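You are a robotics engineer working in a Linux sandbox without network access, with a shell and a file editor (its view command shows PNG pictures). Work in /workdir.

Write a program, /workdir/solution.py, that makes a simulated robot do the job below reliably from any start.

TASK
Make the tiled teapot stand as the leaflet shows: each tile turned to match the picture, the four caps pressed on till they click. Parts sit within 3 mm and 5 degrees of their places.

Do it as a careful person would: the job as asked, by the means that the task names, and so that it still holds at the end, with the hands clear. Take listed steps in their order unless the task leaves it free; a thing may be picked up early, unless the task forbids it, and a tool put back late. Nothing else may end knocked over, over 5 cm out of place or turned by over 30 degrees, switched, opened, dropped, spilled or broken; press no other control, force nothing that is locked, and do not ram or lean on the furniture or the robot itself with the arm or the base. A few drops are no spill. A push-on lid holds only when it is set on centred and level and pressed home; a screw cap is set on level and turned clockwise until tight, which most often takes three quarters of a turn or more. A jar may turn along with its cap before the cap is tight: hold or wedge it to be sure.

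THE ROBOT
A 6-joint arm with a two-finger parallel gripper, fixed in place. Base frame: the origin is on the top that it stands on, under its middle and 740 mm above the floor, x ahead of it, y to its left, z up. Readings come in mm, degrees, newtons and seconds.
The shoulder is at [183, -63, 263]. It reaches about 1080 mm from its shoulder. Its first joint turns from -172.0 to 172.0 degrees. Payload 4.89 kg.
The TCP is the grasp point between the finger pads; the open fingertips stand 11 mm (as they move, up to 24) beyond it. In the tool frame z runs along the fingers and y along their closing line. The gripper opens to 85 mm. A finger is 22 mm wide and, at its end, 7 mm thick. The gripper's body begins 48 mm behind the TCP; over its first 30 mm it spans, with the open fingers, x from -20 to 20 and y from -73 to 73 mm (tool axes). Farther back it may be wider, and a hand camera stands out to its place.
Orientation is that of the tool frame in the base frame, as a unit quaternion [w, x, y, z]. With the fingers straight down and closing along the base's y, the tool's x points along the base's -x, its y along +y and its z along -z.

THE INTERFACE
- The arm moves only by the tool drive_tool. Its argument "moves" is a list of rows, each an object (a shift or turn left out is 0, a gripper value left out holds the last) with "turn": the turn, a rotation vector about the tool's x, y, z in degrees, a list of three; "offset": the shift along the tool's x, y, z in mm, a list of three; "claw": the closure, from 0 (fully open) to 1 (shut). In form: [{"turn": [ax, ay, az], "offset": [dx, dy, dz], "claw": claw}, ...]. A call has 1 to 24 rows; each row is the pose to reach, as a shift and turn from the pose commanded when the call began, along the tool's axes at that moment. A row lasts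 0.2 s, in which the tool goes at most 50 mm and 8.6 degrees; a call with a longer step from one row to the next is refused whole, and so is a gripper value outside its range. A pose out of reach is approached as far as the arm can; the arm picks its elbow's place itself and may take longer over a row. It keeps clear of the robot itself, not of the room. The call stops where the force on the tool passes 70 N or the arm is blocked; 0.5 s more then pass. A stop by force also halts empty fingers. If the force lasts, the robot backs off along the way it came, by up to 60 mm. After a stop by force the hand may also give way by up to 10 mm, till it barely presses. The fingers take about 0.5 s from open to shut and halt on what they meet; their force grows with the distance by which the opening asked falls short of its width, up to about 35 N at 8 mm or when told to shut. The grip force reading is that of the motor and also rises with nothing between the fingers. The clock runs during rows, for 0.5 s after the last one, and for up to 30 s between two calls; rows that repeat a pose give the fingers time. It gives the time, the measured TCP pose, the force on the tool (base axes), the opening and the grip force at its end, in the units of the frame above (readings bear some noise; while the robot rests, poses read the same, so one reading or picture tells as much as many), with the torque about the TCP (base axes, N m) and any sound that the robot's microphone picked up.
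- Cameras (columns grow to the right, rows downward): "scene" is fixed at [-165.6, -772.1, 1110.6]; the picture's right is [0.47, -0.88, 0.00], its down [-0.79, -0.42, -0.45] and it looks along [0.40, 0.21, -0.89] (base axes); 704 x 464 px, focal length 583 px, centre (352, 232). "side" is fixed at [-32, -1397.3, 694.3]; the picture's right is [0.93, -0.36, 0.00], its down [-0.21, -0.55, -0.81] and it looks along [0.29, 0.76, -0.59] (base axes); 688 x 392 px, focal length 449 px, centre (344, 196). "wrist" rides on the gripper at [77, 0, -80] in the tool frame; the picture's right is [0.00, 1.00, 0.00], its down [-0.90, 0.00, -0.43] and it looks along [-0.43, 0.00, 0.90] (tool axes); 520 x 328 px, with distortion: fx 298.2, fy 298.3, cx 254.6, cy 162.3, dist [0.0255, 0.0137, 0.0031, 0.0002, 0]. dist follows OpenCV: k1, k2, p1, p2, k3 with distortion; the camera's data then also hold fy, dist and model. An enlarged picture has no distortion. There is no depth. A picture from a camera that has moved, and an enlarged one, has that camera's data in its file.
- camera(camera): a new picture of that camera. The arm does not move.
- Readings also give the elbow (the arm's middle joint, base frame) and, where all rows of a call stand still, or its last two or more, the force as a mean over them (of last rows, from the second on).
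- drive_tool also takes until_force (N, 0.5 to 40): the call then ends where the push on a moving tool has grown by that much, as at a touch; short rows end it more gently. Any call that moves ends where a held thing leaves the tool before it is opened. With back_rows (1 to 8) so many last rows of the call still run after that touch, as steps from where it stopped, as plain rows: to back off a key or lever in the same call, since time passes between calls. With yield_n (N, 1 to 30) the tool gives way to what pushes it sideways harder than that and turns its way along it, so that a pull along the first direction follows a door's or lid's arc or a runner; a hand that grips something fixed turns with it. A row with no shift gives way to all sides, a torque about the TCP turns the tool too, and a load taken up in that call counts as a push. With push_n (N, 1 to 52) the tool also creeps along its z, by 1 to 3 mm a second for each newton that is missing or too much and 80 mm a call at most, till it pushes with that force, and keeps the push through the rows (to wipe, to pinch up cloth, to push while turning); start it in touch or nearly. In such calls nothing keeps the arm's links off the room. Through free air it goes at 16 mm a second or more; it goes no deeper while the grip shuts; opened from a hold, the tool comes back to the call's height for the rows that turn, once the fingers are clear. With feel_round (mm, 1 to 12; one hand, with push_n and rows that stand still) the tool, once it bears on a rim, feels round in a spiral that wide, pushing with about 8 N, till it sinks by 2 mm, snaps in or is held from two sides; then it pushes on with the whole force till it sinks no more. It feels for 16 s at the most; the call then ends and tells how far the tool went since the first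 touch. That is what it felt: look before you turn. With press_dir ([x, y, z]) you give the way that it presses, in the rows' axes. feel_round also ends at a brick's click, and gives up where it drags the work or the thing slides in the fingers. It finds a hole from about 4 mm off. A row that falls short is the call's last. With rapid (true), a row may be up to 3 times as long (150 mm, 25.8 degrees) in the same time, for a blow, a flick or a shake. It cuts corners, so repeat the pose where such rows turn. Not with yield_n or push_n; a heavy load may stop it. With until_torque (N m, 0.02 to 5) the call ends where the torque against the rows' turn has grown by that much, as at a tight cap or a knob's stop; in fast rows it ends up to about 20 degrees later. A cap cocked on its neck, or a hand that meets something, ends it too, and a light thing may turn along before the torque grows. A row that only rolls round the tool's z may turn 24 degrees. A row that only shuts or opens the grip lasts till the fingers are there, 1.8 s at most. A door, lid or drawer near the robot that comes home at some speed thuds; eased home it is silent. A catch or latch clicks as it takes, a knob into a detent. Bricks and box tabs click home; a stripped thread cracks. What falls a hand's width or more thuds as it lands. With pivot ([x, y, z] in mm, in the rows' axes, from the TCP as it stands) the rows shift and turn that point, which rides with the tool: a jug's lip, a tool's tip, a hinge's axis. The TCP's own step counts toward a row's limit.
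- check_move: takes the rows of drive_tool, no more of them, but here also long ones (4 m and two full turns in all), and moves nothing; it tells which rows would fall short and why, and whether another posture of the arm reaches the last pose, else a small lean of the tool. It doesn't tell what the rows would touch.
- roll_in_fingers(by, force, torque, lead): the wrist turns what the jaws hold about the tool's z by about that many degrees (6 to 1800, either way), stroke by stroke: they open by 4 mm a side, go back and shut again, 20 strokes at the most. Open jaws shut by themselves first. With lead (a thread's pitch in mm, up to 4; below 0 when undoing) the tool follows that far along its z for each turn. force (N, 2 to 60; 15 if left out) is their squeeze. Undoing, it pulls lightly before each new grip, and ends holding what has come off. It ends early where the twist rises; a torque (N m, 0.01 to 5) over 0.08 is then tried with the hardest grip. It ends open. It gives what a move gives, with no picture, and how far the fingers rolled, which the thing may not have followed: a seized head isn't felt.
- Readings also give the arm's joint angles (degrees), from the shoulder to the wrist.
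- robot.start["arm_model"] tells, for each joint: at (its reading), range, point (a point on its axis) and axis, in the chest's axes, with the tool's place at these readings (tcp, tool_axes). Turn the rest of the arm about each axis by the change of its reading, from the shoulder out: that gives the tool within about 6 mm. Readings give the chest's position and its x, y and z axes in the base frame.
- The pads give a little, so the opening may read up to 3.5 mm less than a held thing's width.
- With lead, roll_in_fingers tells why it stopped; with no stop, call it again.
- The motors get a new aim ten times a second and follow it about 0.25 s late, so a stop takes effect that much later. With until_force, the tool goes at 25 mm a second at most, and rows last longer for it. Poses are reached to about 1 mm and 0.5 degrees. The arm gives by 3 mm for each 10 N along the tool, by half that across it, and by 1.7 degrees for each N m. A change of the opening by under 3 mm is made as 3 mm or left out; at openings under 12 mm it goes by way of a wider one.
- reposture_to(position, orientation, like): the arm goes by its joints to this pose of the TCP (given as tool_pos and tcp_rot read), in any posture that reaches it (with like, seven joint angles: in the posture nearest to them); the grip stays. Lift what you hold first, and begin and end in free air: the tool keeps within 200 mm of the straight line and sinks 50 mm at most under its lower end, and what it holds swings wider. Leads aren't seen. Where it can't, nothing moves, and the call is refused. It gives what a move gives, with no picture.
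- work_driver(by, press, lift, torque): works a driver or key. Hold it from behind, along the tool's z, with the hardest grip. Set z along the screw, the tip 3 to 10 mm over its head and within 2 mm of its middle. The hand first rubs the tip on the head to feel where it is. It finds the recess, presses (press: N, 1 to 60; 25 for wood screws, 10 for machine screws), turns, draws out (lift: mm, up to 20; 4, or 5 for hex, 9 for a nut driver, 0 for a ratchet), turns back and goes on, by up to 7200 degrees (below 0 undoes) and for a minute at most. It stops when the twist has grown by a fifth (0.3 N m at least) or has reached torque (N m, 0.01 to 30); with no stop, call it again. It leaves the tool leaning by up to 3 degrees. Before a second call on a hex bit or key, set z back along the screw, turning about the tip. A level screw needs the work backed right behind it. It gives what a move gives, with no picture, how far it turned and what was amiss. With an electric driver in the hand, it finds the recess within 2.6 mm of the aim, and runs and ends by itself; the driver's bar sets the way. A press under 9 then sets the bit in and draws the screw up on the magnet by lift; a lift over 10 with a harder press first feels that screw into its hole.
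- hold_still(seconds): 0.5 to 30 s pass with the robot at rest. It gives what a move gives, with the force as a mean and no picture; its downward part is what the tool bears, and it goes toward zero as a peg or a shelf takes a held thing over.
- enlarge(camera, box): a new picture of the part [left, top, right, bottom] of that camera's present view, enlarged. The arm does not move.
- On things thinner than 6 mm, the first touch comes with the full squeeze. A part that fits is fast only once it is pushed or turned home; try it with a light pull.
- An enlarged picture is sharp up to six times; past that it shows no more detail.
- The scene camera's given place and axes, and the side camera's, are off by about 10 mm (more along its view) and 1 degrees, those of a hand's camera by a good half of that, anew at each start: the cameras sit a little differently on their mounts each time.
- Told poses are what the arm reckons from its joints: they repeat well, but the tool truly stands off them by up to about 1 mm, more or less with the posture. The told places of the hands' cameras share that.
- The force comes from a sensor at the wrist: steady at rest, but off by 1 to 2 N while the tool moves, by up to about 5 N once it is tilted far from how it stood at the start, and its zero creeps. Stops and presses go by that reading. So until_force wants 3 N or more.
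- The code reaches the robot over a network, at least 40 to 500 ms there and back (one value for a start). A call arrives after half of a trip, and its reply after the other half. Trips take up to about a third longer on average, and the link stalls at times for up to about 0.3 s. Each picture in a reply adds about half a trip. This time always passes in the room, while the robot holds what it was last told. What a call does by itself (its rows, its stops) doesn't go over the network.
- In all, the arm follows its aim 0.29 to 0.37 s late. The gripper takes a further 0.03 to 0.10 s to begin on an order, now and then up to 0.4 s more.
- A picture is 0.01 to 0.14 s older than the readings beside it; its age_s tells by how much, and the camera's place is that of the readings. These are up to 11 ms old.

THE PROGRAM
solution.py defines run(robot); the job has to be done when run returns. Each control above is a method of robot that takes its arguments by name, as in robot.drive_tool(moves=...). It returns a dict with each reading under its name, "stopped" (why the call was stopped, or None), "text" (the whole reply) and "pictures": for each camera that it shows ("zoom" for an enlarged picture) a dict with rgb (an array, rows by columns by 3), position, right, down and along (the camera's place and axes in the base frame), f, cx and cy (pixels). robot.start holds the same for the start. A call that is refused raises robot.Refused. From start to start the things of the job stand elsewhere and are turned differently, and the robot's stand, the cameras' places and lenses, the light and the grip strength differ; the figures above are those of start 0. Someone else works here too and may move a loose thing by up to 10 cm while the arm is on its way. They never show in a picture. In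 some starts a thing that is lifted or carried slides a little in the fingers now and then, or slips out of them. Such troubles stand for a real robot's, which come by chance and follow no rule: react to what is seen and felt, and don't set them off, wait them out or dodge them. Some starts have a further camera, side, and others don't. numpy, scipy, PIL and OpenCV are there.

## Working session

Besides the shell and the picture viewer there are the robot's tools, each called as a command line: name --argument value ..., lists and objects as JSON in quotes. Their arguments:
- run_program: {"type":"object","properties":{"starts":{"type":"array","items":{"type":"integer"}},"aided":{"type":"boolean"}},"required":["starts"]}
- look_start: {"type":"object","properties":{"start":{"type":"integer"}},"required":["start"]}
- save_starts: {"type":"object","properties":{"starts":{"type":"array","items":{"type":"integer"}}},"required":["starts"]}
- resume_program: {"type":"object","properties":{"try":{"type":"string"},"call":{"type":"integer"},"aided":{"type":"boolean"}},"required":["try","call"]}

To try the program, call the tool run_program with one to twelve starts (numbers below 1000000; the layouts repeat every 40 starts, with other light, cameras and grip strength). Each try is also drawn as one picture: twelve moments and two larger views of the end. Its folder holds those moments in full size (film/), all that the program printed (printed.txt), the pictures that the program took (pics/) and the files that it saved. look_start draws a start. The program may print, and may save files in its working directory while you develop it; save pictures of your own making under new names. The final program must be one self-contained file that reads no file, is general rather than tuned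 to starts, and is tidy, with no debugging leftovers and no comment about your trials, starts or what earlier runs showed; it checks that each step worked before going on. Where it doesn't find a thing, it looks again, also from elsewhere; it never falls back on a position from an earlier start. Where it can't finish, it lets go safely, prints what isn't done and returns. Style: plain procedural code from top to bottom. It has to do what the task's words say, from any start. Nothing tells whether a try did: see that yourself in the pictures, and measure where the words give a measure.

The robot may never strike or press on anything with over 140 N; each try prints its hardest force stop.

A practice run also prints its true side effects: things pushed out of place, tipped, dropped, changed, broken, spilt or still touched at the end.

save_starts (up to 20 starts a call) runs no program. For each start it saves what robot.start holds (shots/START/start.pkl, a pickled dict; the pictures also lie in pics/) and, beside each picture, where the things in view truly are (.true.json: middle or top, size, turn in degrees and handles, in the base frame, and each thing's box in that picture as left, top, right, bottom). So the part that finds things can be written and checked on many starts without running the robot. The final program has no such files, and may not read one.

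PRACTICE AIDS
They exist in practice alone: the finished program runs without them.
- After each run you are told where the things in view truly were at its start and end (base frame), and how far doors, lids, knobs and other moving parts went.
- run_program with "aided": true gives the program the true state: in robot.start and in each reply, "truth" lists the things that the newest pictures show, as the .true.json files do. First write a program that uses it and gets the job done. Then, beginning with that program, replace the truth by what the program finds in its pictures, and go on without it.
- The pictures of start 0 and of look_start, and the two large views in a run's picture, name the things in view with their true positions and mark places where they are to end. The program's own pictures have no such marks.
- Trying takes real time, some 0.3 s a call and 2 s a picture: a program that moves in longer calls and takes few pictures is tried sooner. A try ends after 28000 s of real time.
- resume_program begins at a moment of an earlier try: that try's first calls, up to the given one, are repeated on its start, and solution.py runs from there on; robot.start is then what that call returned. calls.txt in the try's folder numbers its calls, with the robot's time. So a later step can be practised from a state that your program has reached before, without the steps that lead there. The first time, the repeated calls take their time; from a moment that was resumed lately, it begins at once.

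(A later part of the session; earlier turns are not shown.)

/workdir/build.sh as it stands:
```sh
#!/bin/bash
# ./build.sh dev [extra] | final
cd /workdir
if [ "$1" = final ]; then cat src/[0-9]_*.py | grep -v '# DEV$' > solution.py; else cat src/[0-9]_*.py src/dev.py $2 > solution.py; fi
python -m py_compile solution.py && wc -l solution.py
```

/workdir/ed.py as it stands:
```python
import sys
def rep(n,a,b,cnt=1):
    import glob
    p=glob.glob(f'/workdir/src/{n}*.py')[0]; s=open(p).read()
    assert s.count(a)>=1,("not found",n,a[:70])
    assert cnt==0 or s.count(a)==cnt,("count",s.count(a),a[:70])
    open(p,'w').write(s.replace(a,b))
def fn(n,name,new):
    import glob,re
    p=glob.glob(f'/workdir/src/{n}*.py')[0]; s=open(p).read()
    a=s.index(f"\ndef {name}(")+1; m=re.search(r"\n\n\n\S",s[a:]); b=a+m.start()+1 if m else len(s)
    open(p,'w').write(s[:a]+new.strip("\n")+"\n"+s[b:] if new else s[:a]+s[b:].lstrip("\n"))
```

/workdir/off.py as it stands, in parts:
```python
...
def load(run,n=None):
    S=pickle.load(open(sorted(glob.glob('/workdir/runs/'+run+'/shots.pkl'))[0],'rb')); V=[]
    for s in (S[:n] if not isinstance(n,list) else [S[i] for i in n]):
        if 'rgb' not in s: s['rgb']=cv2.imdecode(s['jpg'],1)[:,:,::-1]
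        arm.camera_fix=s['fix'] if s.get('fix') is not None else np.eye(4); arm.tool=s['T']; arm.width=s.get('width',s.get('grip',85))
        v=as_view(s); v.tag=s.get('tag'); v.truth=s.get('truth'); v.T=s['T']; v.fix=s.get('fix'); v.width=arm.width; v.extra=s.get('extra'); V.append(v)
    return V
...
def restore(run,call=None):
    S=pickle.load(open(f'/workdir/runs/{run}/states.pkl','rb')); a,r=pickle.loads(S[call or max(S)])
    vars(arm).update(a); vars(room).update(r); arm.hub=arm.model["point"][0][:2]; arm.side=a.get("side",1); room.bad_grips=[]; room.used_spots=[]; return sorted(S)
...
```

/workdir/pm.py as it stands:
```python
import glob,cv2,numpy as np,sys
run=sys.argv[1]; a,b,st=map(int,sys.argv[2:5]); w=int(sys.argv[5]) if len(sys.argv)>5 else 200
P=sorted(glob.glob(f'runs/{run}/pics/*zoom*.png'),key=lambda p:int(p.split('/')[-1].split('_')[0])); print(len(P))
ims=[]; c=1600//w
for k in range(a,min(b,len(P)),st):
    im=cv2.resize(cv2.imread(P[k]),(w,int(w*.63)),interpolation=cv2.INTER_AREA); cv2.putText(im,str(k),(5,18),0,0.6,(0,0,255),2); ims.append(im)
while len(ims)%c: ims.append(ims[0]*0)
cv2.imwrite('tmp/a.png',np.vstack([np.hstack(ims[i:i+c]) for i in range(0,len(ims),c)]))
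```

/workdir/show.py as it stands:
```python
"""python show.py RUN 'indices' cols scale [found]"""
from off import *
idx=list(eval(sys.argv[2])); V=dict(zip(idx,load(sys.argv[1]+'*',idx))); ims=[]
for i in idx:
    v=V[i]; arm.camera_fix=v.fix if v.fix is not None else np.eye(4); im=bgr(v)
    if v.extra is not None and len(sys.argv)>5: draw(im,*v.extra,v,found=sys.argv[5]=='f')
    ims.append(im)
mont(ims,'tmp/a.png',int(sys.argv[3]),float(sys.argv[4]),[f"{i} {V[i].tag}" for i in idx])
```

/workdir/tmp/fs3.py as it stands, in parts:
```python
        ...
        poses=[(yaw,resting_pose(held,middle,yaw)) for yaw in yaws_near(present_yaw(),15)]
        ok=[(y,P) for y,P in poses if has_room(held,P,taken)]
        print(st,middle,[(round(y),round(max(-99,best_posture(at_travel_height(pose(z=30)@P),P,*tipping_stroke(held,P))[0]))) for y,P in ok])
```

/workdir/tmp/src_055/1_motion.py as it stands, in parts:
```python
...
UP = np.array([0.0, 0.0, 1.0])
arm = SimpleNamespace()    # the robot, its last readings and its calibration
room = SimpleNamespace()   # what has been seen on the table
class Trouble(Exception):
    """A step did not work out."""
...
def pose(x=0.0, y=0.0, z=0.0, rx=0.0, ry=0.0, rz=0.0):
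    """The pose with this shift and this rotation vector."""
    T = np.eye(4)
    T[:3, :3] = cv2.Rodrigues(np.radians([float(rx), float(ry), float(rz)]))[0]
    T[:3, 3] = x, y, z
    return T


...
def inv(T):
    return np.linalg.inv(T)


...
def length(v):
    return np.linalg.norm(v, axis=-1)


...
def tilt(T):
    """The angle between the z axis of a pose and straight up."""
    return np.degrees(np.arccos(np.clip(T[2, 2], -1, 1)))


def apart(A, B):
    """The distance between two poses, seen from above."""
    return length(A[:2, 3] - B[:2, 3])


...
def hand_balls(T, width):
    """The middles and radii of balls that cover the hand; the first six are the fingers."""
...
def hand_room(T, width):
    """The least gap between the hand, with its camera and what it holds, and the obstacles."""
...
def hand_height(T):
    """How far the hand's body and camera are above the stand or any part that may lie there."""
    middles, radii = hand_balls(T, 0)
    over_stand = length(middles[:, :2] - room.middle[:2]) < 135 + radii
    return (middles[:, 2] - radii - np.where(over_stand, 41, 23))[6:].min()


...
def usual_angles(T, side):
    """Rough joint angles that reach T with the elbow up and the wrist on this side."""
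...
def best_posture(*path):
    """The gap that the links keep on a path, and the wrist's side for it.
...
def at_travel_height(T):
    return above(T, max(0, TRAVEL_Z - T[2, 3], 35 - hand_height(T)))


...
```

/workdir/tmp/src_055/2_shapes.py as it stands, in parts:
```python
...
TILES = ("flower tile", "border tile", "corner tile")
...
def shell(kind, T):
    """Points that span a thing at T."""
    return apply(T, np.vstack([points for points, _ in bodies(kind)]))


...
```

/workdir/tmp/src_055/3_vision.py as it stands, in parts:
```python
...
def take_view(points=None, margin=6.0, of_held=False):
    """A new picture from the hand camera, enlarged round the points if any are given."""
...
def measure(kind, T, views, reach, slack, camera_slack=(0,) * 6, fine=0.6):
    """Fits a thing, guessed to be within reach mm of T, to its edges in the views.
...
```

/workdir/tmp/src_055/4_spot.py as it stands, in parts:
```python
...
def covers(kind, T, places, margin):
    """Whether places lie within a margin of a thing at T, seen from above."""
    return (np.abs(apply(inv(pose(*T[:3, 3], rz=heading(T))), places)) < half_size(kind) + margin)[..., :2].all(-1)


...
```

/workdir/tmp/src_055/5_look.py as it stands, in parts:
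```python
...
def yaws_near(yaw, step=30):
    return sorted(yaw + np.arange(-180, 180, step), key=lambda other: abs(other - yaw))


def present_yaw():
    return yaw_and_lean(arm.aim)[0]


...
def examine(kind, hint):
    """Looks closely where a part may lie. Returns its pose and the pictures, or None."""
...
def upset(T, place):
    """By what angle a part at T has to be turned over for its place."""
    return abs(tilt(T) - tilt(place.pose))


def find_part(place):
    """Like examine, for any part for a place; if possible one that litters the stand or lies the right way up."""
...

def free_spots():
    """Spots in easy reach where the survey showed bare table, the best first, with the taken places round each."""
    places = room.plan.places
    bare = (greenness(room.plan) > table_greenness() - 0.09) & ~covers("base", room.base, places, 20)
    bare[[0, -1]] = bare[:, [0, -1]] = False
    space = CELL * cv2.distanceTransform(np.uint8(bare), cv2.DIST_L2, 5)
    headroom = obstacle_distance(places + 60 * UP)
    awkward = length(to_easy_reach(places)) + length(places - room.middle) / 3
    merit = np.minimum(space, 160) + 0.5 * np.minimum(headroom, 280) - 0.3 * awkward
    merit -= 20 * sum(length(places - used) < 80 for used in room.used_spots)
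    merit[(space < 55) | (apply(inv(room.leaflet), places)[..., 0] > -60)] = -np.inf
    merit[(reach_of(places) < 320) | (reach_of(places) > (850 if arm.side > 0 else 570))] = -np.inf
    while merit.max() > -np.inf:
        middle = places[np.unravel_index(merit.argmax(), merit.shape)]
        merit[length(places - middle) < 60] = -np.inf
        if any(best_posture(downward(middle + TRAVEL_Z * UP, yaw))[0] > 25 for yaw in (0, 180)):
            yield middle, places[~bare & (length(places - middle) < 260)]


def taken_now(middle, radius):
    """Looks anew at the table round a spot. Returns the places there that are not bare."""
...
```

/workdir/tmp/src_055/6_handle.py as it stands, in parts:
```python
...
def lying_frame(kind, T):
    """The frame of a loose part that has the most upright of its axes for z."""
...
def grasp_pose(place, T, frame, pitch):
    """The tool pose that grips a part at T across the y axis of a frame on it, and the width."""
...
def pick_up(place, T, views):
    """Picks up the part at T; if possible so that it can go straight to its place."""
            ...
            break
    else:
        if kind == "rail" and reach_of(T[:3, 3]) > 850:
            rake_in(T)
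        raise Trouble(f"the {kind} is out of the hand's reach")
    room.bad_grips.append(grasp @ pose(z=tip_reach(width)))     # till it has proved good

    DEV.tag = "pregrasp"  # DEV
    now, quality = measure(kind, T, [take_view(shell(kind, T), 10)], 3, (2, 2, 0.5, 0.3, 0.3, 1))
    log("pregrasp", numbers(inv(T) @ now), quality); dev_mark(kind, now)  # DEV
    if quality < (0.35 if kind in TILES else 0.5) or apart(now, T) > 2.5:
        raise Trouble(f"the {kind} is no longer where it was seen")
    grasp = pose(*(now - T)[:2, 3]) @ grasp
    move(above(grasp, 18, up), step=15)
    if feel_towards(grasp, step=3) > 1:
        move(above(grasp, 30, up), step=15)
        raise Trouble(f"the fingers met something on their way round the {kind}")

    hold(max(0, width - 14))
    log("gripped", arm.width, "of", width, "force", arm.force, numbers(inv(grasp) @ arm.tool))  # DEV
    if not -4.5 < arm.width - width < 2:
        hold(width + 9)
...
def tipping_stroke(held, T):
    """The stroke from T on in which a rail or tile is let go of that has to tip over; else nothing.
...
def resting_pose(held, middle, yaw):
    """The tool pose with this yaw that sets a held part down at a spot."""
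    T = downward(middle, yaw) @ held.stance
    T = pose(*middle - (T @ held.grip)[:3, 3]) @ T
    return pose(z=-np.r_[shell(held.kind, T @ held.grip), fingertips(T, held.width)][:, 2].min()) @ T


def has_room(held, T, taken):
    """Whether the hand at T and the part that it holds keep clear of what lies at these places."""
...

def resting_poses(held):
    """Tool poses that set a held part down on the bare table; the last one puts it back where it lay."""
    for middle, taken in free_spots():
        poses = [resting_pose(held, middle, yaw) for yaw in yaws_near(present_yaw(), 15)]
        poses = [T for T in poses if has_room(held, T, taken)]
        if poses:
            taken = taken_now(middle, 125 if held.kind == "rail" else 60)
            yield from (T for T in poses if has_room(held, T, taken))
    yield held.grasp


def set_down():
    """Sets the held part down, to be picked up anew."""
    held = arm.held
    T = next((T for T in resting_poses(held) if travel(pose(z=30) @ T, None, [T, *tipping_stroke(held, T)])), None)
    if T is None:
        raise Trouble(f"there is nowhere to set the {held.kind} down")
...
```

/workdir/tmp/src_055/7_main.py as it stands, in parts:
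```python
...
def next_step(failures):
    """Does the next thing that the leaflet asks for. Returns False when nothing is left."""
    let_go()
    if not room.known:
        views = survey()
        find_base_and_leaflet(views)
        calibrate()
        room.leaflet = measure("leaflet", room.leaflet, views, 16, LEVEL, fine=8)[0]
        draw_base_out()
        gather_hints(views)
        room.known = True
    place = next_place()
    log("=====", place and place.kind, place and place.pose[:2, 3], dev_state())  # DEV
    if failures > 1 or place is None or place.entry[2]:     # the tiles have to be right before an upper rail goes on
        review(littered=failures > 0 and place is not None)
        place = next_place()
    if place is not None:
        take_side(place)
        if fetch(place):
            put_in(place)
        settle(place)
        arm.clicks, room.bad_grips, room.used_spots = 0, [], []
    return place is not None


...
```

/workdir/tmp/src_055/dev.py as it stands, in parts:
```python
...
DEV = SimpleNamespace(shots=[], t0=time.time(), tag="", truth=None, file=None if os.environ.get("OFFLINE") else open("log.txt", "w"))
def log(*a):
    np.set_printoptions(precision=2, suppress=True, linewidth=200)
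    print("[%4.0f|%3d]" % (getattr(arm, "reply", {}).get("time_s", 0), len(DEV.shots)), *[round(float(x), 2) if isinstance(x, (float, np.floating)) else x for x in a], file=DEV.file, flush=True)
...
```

```bash
cd /workdir && sed -n '506,521p;529,596p' runs/056_start37/log.txt | grep -v "anchor\|placed .* tile" | cut -c1-170; python show.py 056_start37 '[496,497,498,499,500,501,502,503,517,518,519,520]' 4 0.75
```

```text
[2204|492] examine rail [ 435.53 -828.94   14.  ] 0.99 [(0.97, 4), (0.78, 54)]
[2208|494]    lies [(180, 0.96, 552), (1, 0.62, 353), (35, 0.6, 342), (90, 0.51, 244), (35, 0.39, 223), (90, 0.36, 194)]
[2208|494]    -> [ 434.15 -824.32   16.36] yaw 93.36 tilt 180.0 q 0.96 
[2208|494] plan cost 253.47 yaw -86.64 lean 0.0 stance [0. 0. 0.] True room 82.3
[2221|495] pregrasp [ 0.01  0.29  0.18 -0.01  0.14  0.16] 0.84
[2226|495] gripped 18.1 of 18.0 force [ 0.   0.9 -0.7] [ 0.45 -0.07  0.07 -0.08  0.08 -0.04]
[2229|496] held [-0.01  0.75 -0.12] [ 0.19 -0.08 -0.02] at [-16.68  -0.08  25.18] q 0.97 w 18.1 
[2233|497] base check [-0.1   0.27  0.02] 1.0
[2242|498] held [0.   0.37 0.02] [-0.01  0.01  0.  ] at [-16.69  -0.06  25.18] q 0.84 w 18.1 
[2244|498] lined up 0 [ 0.32 -0.12 -0.42  0.04]
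[2246|498] lowered [-0.05  0.06 -0.41 -0.19  0.08  0.24] F [0.8 0.7 0.7] [-0.01, 0.1, 0.0]
[2248|498] pushed out [2.9 0.1 0.4]
[2257|498] rail top 28.08 0.08 [-0.1  0.7  0.7]
[2263|498] rail top 43.88 15.88 [ 0.2 -1.3  1.2]
[2270|498] TROUBLE the fingertips met something on the stand
[2270|498] ===== rail [-82.   0.] call 1519
[2288|502] examine rail [ 218.07 -558.13   21.  ] 3.0 []
[2294|503] examine rail [ 218.07 -558.13   21.  ] 3.0 [(0.77, 56)]
[2297|505]    lies [(168, 0.73, 455), (168, 0.68, 423), (167, 0.65, 407), (167, 0.65, 407), (167, 0.65, 406), (167, 0.65, 405), (167, 0.65, 405)]
[2297|505]    -> [ 219.51 -502.77   32.05] yaw 174.47 tilt 167.51 q 0.73 
[2297|505] plan cost 323.91 yaw 174.44 lean 12.49 stance [0. 0. 0.] True room 244.7
[2308|506] pregrasp [-0.   -0.4   0.3   0.   -0.09 -0.06] 0.64
[2313|506] gripped 18.1 of 18.0 force [ 0.1 -0.3 -0.6] [ 0.57 -0.46 -0.1   0.09  0.06  0.31]
[2316|507] held [ 0.01 -0.58  0.18] [1.3  0.11 0.02] at [-15.61   0.11  25.5 ] q 0.65 w 18.1 
[2319|508] base check [-0.72  0.94  0.84] 0.81
[2345|513] held [-0.   -1.77  0.1 ] [-1.87  0.03  0.04] at [-17.47   0.14  25.53] q 0.64 w 18.1 
[2347|514] held [ 0.   -1.52  0.06] [0.03 0.05 0.04] at [-15.58   0.16  25.54] q 0.58 w 18.1 
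[2353|514] lined up 1 [-0.5   0.03  0.51 -0.21]
[2356|514] lowered [-0.69  0.12 -3.34 -0.17  0.12  0.33] F [0.  0.3 1.3] [0.06, 0.0, 0.0]
[2357|514] pushed out [ 0.4  0.1 -0.5]
[2366|514] rail top 25.08 -7.0 [-0.7 -0.5  8.6]
[2372|514] rail top 47.98 19.98 [0.1 0.3 0.3]
[2382|514] pushed 7 [ 0.6  0.7 -0.5] [-65.16  54.64  52.7 ]
[2392|514] rail top 24.78 -3.22 [0.2 0.6 1. ]
[2398|514] rail top 48.08 20.08 [0.9 1.  0.6]
[2400|514] rubbed 47.18 [ 1.1  4.8 12.5]
[2408|514] rail top 26.08 -1.92 [-0.1 -0.1  2.1]
[2413|514] rail top 48.08 20.08 [0.3 0.5 0.6]
[2423|514] pushed 7 [ 1.1  0.7 -0.6] [-65.11  55.05  52.7 ]
[2433|514] rail top 25.18 -7.0 [ 0. -1.  8.]
[2439|514] rail top 48.18 20.18 [0.5 0.8 0.7]
[2443|514] rubbed 46.98 [ 0.4  7.  20.4]
[2450|514] rail top 27.58 -0.42 [-0.2  0.3  0.6]
[2456|514] rail top 47.98 19.98 [0.6 1.1 0.1]
[2466|514] pushed 7 [ 1.   0.8 -0.9] [-64.99  54.87  52.6 ]
[2476|514] rail top 27.48 -0.52 [0.  1.1 1.1]
[2482|514] rail top 48.28 20.28 [0.2 0.7 0. ]
[2486|514] rubbed 47.28 [ 0.7  7.5 19.9]
[2493|514] rail top 28.78 0.78 [0.6 0.5 0.8]
[2498|514] rail top 48.28 20.28 [0.6 0.3 0.2]
[2509|514] pushed 7 [ 1.3  1.  -0.6] [-64.88  54.78  52.3 ]
[2510|514] TROUBLE the rail does not lie flat in its place
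[2510|514] ===== rail [-82.   0.] call 1657
[2513|515] base check [ 0.27  0.26 -0.02] 0.99
[2528|518] examine rail [ 218.   -558.22   21.  ] 3.0 [(0.81, 41)]
[2531|520]    lies [(170, 0.89, 510), (170, 0.89, 509), (170, 0.89, 509), (172, 0.74, 425), (176, 0.63, 365), (175, 0.63, 362), (37, 0.63, 357)]
[2531|520]    -> [ 217.92 -534.57   34.08] yaw 84.08 tilt 169.81 q 0.89 
[2531|520] plan cost 293.21 yaw -95.88 lean 10.19 stance [0. 0. 0.] True room 249.8
[2550|521] pregrasp [ 0.11  0.1   0.24 -0.01 -0.11 -0.07] 0.91
[2555|521] gripped 18.1 of 18.0 force [-0.1  0.6  0. ] [ 0.48  0.09 -0.19 -0.   -0.03  0.06]
[2558|522] held [0.   0.16 0.01] [ 0.16 -0.01 -0.02] at [-16.66  -0.01  25.5 ] q 0.94 w 18.1 
[2562|523] base check [0.2  0.26 0.05] 1.0
[2570|524] held [ 0.01 -0.11  0.1 ] [0.18 0.08 0.  ] at [-16.47   0.07  25.5 ] q 0.86 w 18.1 
[2572|524] lined up 0 [-0.22  0.06 -0.08  0.03]
[2575|524] lowered [ 0.39 -0.03 -0.6  -0.01  0.14 -0.04] F [0.9 1.5 0.8] [-0.21, 0.09, -0.05]
[2576|524] pushed out [ 3.2  1.  -0.2]
[2585|524] rail top 34.68 6.68 [0.2 0.1 0.9]
[2595|524] pushed 7 [ 0.9  1.3 -0.7] [-64.92 -55.23  52.2 ]
[2605|524] rail top 28.08 0.08 [0.5 1.1 1. ]
[2612|524] rail top 28.28 0.28 [0.6 0.8 0.4]
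[2616|525] base check [0.27 0.09 0.07] 0.99
[2621|526] placed rail [-0.11 -0.09  0.04] [ 0.   -0.   -0.09] q 0.97
```

View /workdir/tmp/a.png

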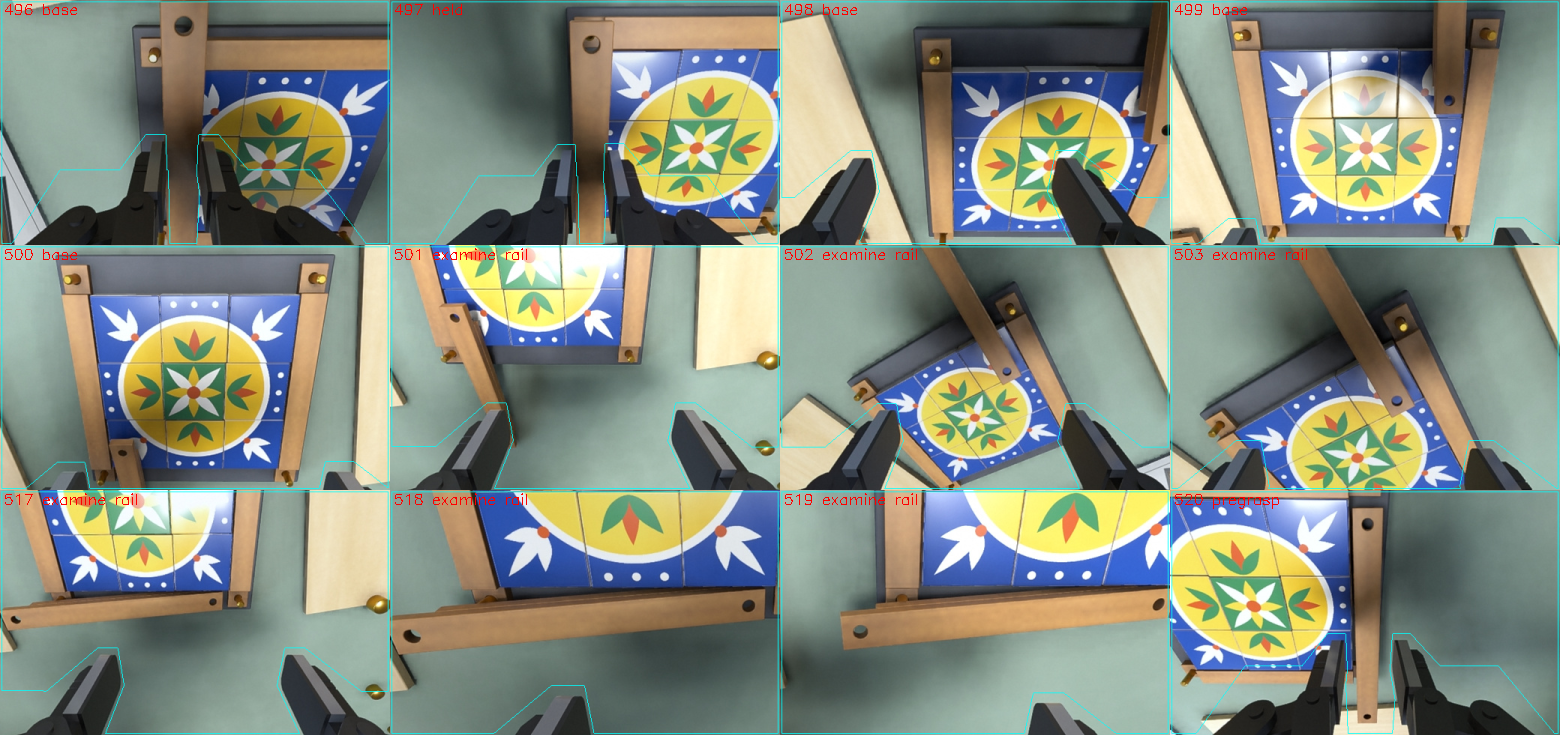

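```bash
cd /workdir && python - <<'E'
from ed import *
fn(6,'has_room','''def has_room(held, T, taken, margin):
    """Whether the hand at T and the part that it holds keep a margin from what lies at these places."""
    for P in (T, *tipping_stroke(held, T)):
        middles, radii = hand_balls(P, held.width)
        if (hand_height(P) < -20 or hand_room(P, held.width) < 20
                or (length(taken[:, None] + 12 * UP - middles) < radii + margin).any()):
            return False
    for_fingers = np.array([0 if held.kind == "rail" else 16, 16, 0])
    return not covers(held.kind, lying_frame(held.kind, T @ held.grip), taken, margin + for_fingers).any()
''')
fn(6,'resting_poses','''def resting_poses(held):
    """Tool poses that set a held part down on the bare table, the roomy ones first.

    The part is turned a little more each time, in case its heading does not suit the wrist.
    The last pose puts it back where it lay.
    """
    for margin in (20, 6):
        for middle, taken in free_spots(3 * margin + 10):
            yaws = yaws_near(present_yaw() + 20 * len(room.used_spots), 15)
            poses = [resting_pose(held, middle, yaw) for yaw in yaws]
            poses = [T for T in poses if has_room(held, T, taken, margin)]
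            if any(best_posture(T, *tipping_stroke(held, T))[0] > 8 for T in poses):
                taken = taken_now(middle, 125 if held.kind == "rail" else 60)
                yield from (T for T in poses if has_room(held, T, taken, margin))
    yield held.grasp
''')
rep(5,'def free_spots():','def free_spots(spacing):')
rep(5,'merit[length(places - middle) < 60] = -np.inf','merit[length(places - middle) < spacing] = -np.inf')
E
cat > tmp/fs4.py <<'E'
import sys; sys.path.insert(0,'/workdir')
from off import *
import off
seen=set()
def old_room(held,T,taken):
    return has_room(held,T,taken,20) and not covers(held.kind, lying_frame(held.kind, T @ held.grip), taken, 36).any()
for f in sorted(glob.glob('/workdir/runs/*/plan.pkl'))[::-1]:
    run=f.split('/')[-2]; lay=int(run.split('start')[1].split('_')[0])%40
    if lay in seen or lay%2!=int(sys.argv[1]) or int(run[:3])<30: continue
    try:
        restore(run); room.plan=pickle.load(open(f,'rb')); room.plan.shades
    except Exception as e: continue
    seen.add(lay); arm.side=1; arm.width=18
    T=pose(400,-500,16); grasp,w=grasp_pose(room.places[11],T,T,0); arm.aim=arm.tool=grasp; arm.angles=usual_angles(grasp,1)
    out=[]
    held=arm.held=SimpleNamespace(kind='rail',width=18,grasp=grasp,stance=pose(rx=50),grip=inv(grasp)@T,direct=False)
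    for sp,test in ((60,old_room),(70,lambda h,T,t:has_room(h,T,t,20)),(28,lambda h,T,t:has_room(h,T,t,6))):
        n=[];t0=time.process_time()
        for middle,taken in free_spots(sp):
            ok=[P for P in (resting_pose(held,middle,yaw) for yaw in yaws_near(3,15)) if test(held,P,taken)]
            n.append(sum(best_posture(at_travel_height(pose(z=30)@P),P,*tipping_stroke(held,P))[0]>8 for P in ok))
            if sum(n)>25: break
        out.append((len(n),int(np.count_nonzero(n)),int(sum(n)),round(time.process_time()-t0,1)))
    print(lay,run,out,flush=True)
E
export OMP_NUM_THREADS=1 OPENBLAS_NUM_THREADS=1; (python tmp/fs4.py 0 > tmp/o0 2>&1 & python tmp/fs4.py 1 > tmp/o1 2>&1; wait); sort -n tmp/o0 tmp/o1
```

```text
0 054_start160 [(17, 5, 10, 7.5), (11, 9, 25, 5.2), (3, 3, 27, 2.3)]
1 035_start81 [(16, 7, 21, 6.4), (12, 8, 25, 5.0), (3, 3, 29, 2.2)]
2 054_start162 [(16, 6, 8, 6.2), (12, 6, 16, 5.0), (3, 3, 28, 2.3)]
3 041_start123 [(12, 6, 30, 5.4), (9, 6, 27, 4.0), (3, 3, 38, 2.6)]
4 054_start164 [(18, 7, 9, 7.1), (11, 7, 22, 4.7), (3, 3, 26, 2.2)]
5 054_start165 [(25, 4, 4, 6.5), (19, 5, 11, 4.8), (4, 3, 35, 2.1)]
6 041_start126 [(7, 1, 1, 2.7), (8, 3, 10, 3.2), (6, 6, 27, 3.8)]
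7 054_start167 [(33, 2, 2, 8.7), (23, 4, 6, 5.8), (8, 6, 28, 2.9)]
8 035_start88 [(8, 6, 27, 4.0), (8, 7, 26, 3.8), (3, 3, 37, 2.4)]
9 054_start169 [(9, 0, 0, 3.2), (7, 0, 0, 2.3), (11, 8, 26, 6.6)]
10 054_start170 [(15, 4, 8, 5.8), (10, 4, 6, 3.8), (3, 3, 31, 2.6)]
11 054_start171 [(35, 1, 1, 8.0), (24, 1, 5, 5.1), (3, 3, 31, 1.5)]
12 042_start92 [(13, 4, 6, 4.8), (10, 3, 5, 3.6), (7, 5, 33, 5.0)]
13 041_start133 [(10, 1, 1, 3.0), (8, 2, 2, 2.6), (7, 7, 28, 4.4)]
14 035_start94 [(14, 6, 16, 6.2), (14, 8, 26, 6.3), (4, 4, 32, 3.1)]
15 054_start175 [(26, 7, 18, 11.1), (16, 9, 27, 7.4), (3, 3, 34, 2.4)]
16 041_start96 [(13, 5, 6, 5.2), (9, 5, 13, 3.7), (3, 3, 26, 2.4)]
17 054_start177 [(39, 1, 1, 11.3), (27, 4, 9, 7.3), (3, 3, 27, 1.6)]
18 041_start138 [(16, 8, 19, 6.1), (13, 7, 21, 4.9), (3, 3, 27, 2.1)]
19 041_start99 [(13, 2, 3, 4.5), (12, 5, 12, 4.2), (3, 3, 26, 2.1)]
20 046_start60 [(36, 1, 1, 9.6), (24, 6, 10, 6.3), (3, 3, 36, 1.9)]
21 046_start61 [(30, 3, 5, 7.5), (18, 4, 10, 4.5), (9, 8, 27, 3.3)]
22 046_start62 [(27, 1, 1, 6.4), (21, 2, 3, 5.1), (3, 3, 27, 1.6)]
23 046_start63 [(15, 4, 6, 5.6), (8, 3, 4, 3.1), (3, 3, 28, 2.0)]
24 046_start64 [(13, 5, 15, 6.0), (13, 8, 21, 5.8), (4, 4, 34, 3.2)]
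25 046_start65 [(16, 7, 7, 5.6), (11, 5, 5, 3.7), (4, 4, 31, 2.7)]
26 046_start66 [(16, 7, 10, 5.6), (11, 8, 17, 4.2), (4, 4, 29, 3.5)]
27 046_start67 [(12, 2, 5, 4.9), (10, 3, 7, 4.2), (9, 8, 30, 5.7)]
28 046_start68 [(13, 4, 8, 4.8), (10, 4, 11, 3.5), (4, 4, 27, 2.5)]
29 053_start69 [(35, 0, 0, 8.4), (20, 3, 4, 4.1), (3, 3, 27, 1.6)]
31 056_start31 [(12, 2, 2, 5.0), (9, 4, 10, 3.8), (9, 7, 31, 5.9)]
32 056_start32 [(9, 5, 9, 4.3), (9, 5, 12, 4.1), (4, 4, 26, 3.6)]
33 056_start33 [(9, 0, 0, 3.5), (6, 0, 0, 2.4), (11, 9, 26, 7.1)]
37 056_start37 [(13, 3, 6, 5.2), (9, 2, 3, 3.4), (5, 5, 28, 4.2)]
```

```bash
cd /workdir && python - <<'E'
from ed import *
rep(6,'''    for margin in (20, 6):
        for middle, taken in free_spots(3 * margin + 10):''','''    for margin, spacing in ((20, 60), (10, 20)):
        for middle, taken in free_spots(spacing):''')
rep(6,'''    now, quality = measure(kind, T, [take_view(shell(kind, T), 10)], 3, (2, 2, 0.5, 0.3, 0.3, 1))
''','''    slack = (3, 3, 3, 3, 3, 1) if kind in TILES else (2, 2, 0.5, 0.3, 0.3, 1)
    now, quality = measure(kind, T, [take_view(shell(kind, T), 10)], 3, slack)
''')
rep(6,'''or apart(now, T) > 2.5:
        raise Trouble(f"the {kind} is no longer where it was seen")
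    grasp = pose(*(now - T)[:2, 3]) @ grasp
''','''or length((now - T)[:3, 3]) > 2.5:
        raise Trouble(f"the {kind} is no longer where it was seen")
    grasp = pose(*(now - T)[:2, 3], max(0, (now - T)[2, 3])) @ grasp
''')
rep(7,'arm.clicks, room.bad_grips, room.used_spots = 0, [], []','arm.clicks, room.surveys, room.bad_grips, room.used_spots = 0, 0, [], []')
E
sed -i 's/((60,old_room),(70,lambda h,T,t:has_room(h,T,t,20)),(28,lambda h,T,t:has_room(h,T,t,6)))/((60,lambda h,T,t:has_room(h,T,t,20)),(20,lambda h,T,t:has_room(h,T,t,10)))/; s/if lay in seen or/if lay not in (9,33,13,22,37,23,12,29,10,6) or lay in seen or/' tmp/fs4.py
export OMP_NUM_THREADS=1 OPENBLAS_NUM_THREADS=1; (python tmp/fs4.py 0 > tmp/o0 2>&1 & python tmp/fs4.py 1 > tmp/o1 2>&1; wait); sort -n tmp/o0 tmp/o1
grep -h pregrasp runs/05[46]_*/log.txt | sed 's/.*pregrasp//' | tr -d '[]' | python -c "
import sys,numpy as np
R=np.array([[float(x) for x in l.split()] for l in sys.stdin]); R=R[R[:,6]>0.5]; print(len(R)); print(np.percentile(np.linalg.norm(R[:,:3],axis=1),[50,90,99,100]),np.percentile(R[:,2],[0,1,50,99,100]))"; python pm.py 055_start37 100 180 1
```

```text
6 041_start126 [(7, 1, 1, 2.9), (10, 10, 28, 5.8)]
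9 054_start169 [(9, 1, 1, 3.3), (30, 14, 26, 15.0)]
10 054_start170 [(15, 6, 14, 5.5), (5, 5, 28, 3.3)]
12 042_start92 [(13, 5, 7, 5.3), (20, 8, 30, 11.6)]
13 041_start133 [(10, 1, 1, 3.1), (13, 12, 26, 7.3)]
22 046_start62 [(27, 3, 5, 5.9), (17, 13, 26, 5.4)]
23 046_start63 [(15, 7, 15, 6.0), (5, 5, 29, 3.2)]
29 053_start69 [(35, 2, 3, 8.7), (10, 9, 28, 3.6)]
33 056_start33 [(9, 1, 3, 3.3), (17, 11, 26, 9.0)]
37 056_start37 [(13, 5, 8, 4.6), (9, 9, 26, 5.6)]
330
[0.43173911 0.8103265  1.48274068 2.30844103] [-1.23   -0.6726 -0.065   0.45    0.77  ]
266
```

View /workdir/tmp/a.png

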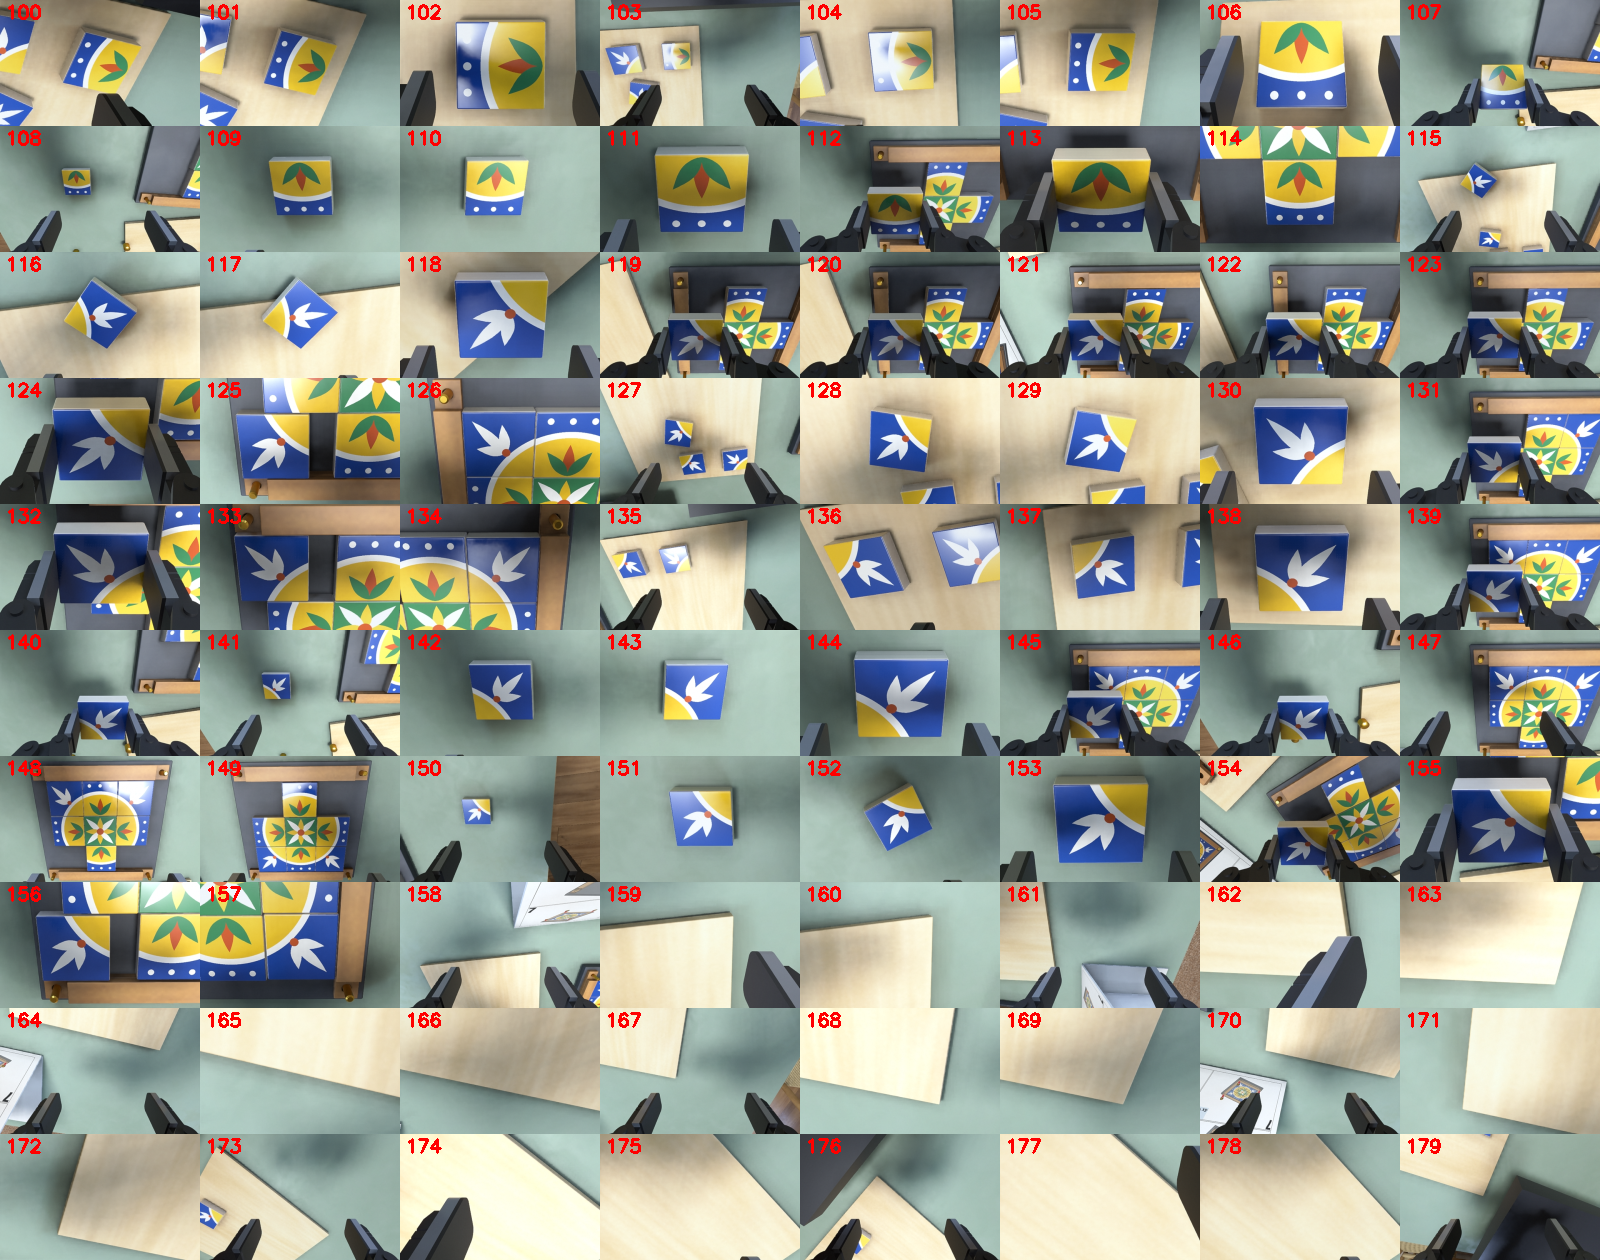

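```bash
cd /workdir && cat > src/x_exp.py <<'E'
DEV.flipped = False
_take_side = take_side
def take_side(place):
    _take_side(place)
    if not DEV.flipped:
        found = find_part(room.places[11])
        for _ in range(4):
            if not found or upset(found[0], room.places[0]) < 50: break
            log("EXP flip from", tilt(found[0]))
            pick_up(room.places[0], *found); DEV.flipped = True; set_down()
            found = examine("rail", room.hints[-1])
        DEV.flipped = True; room.used_spots = []
        log("EXP done", found and tilt(found[0]))
E
./build.sh dev src/x_exp.py
```

```text
1959 solution.py
```

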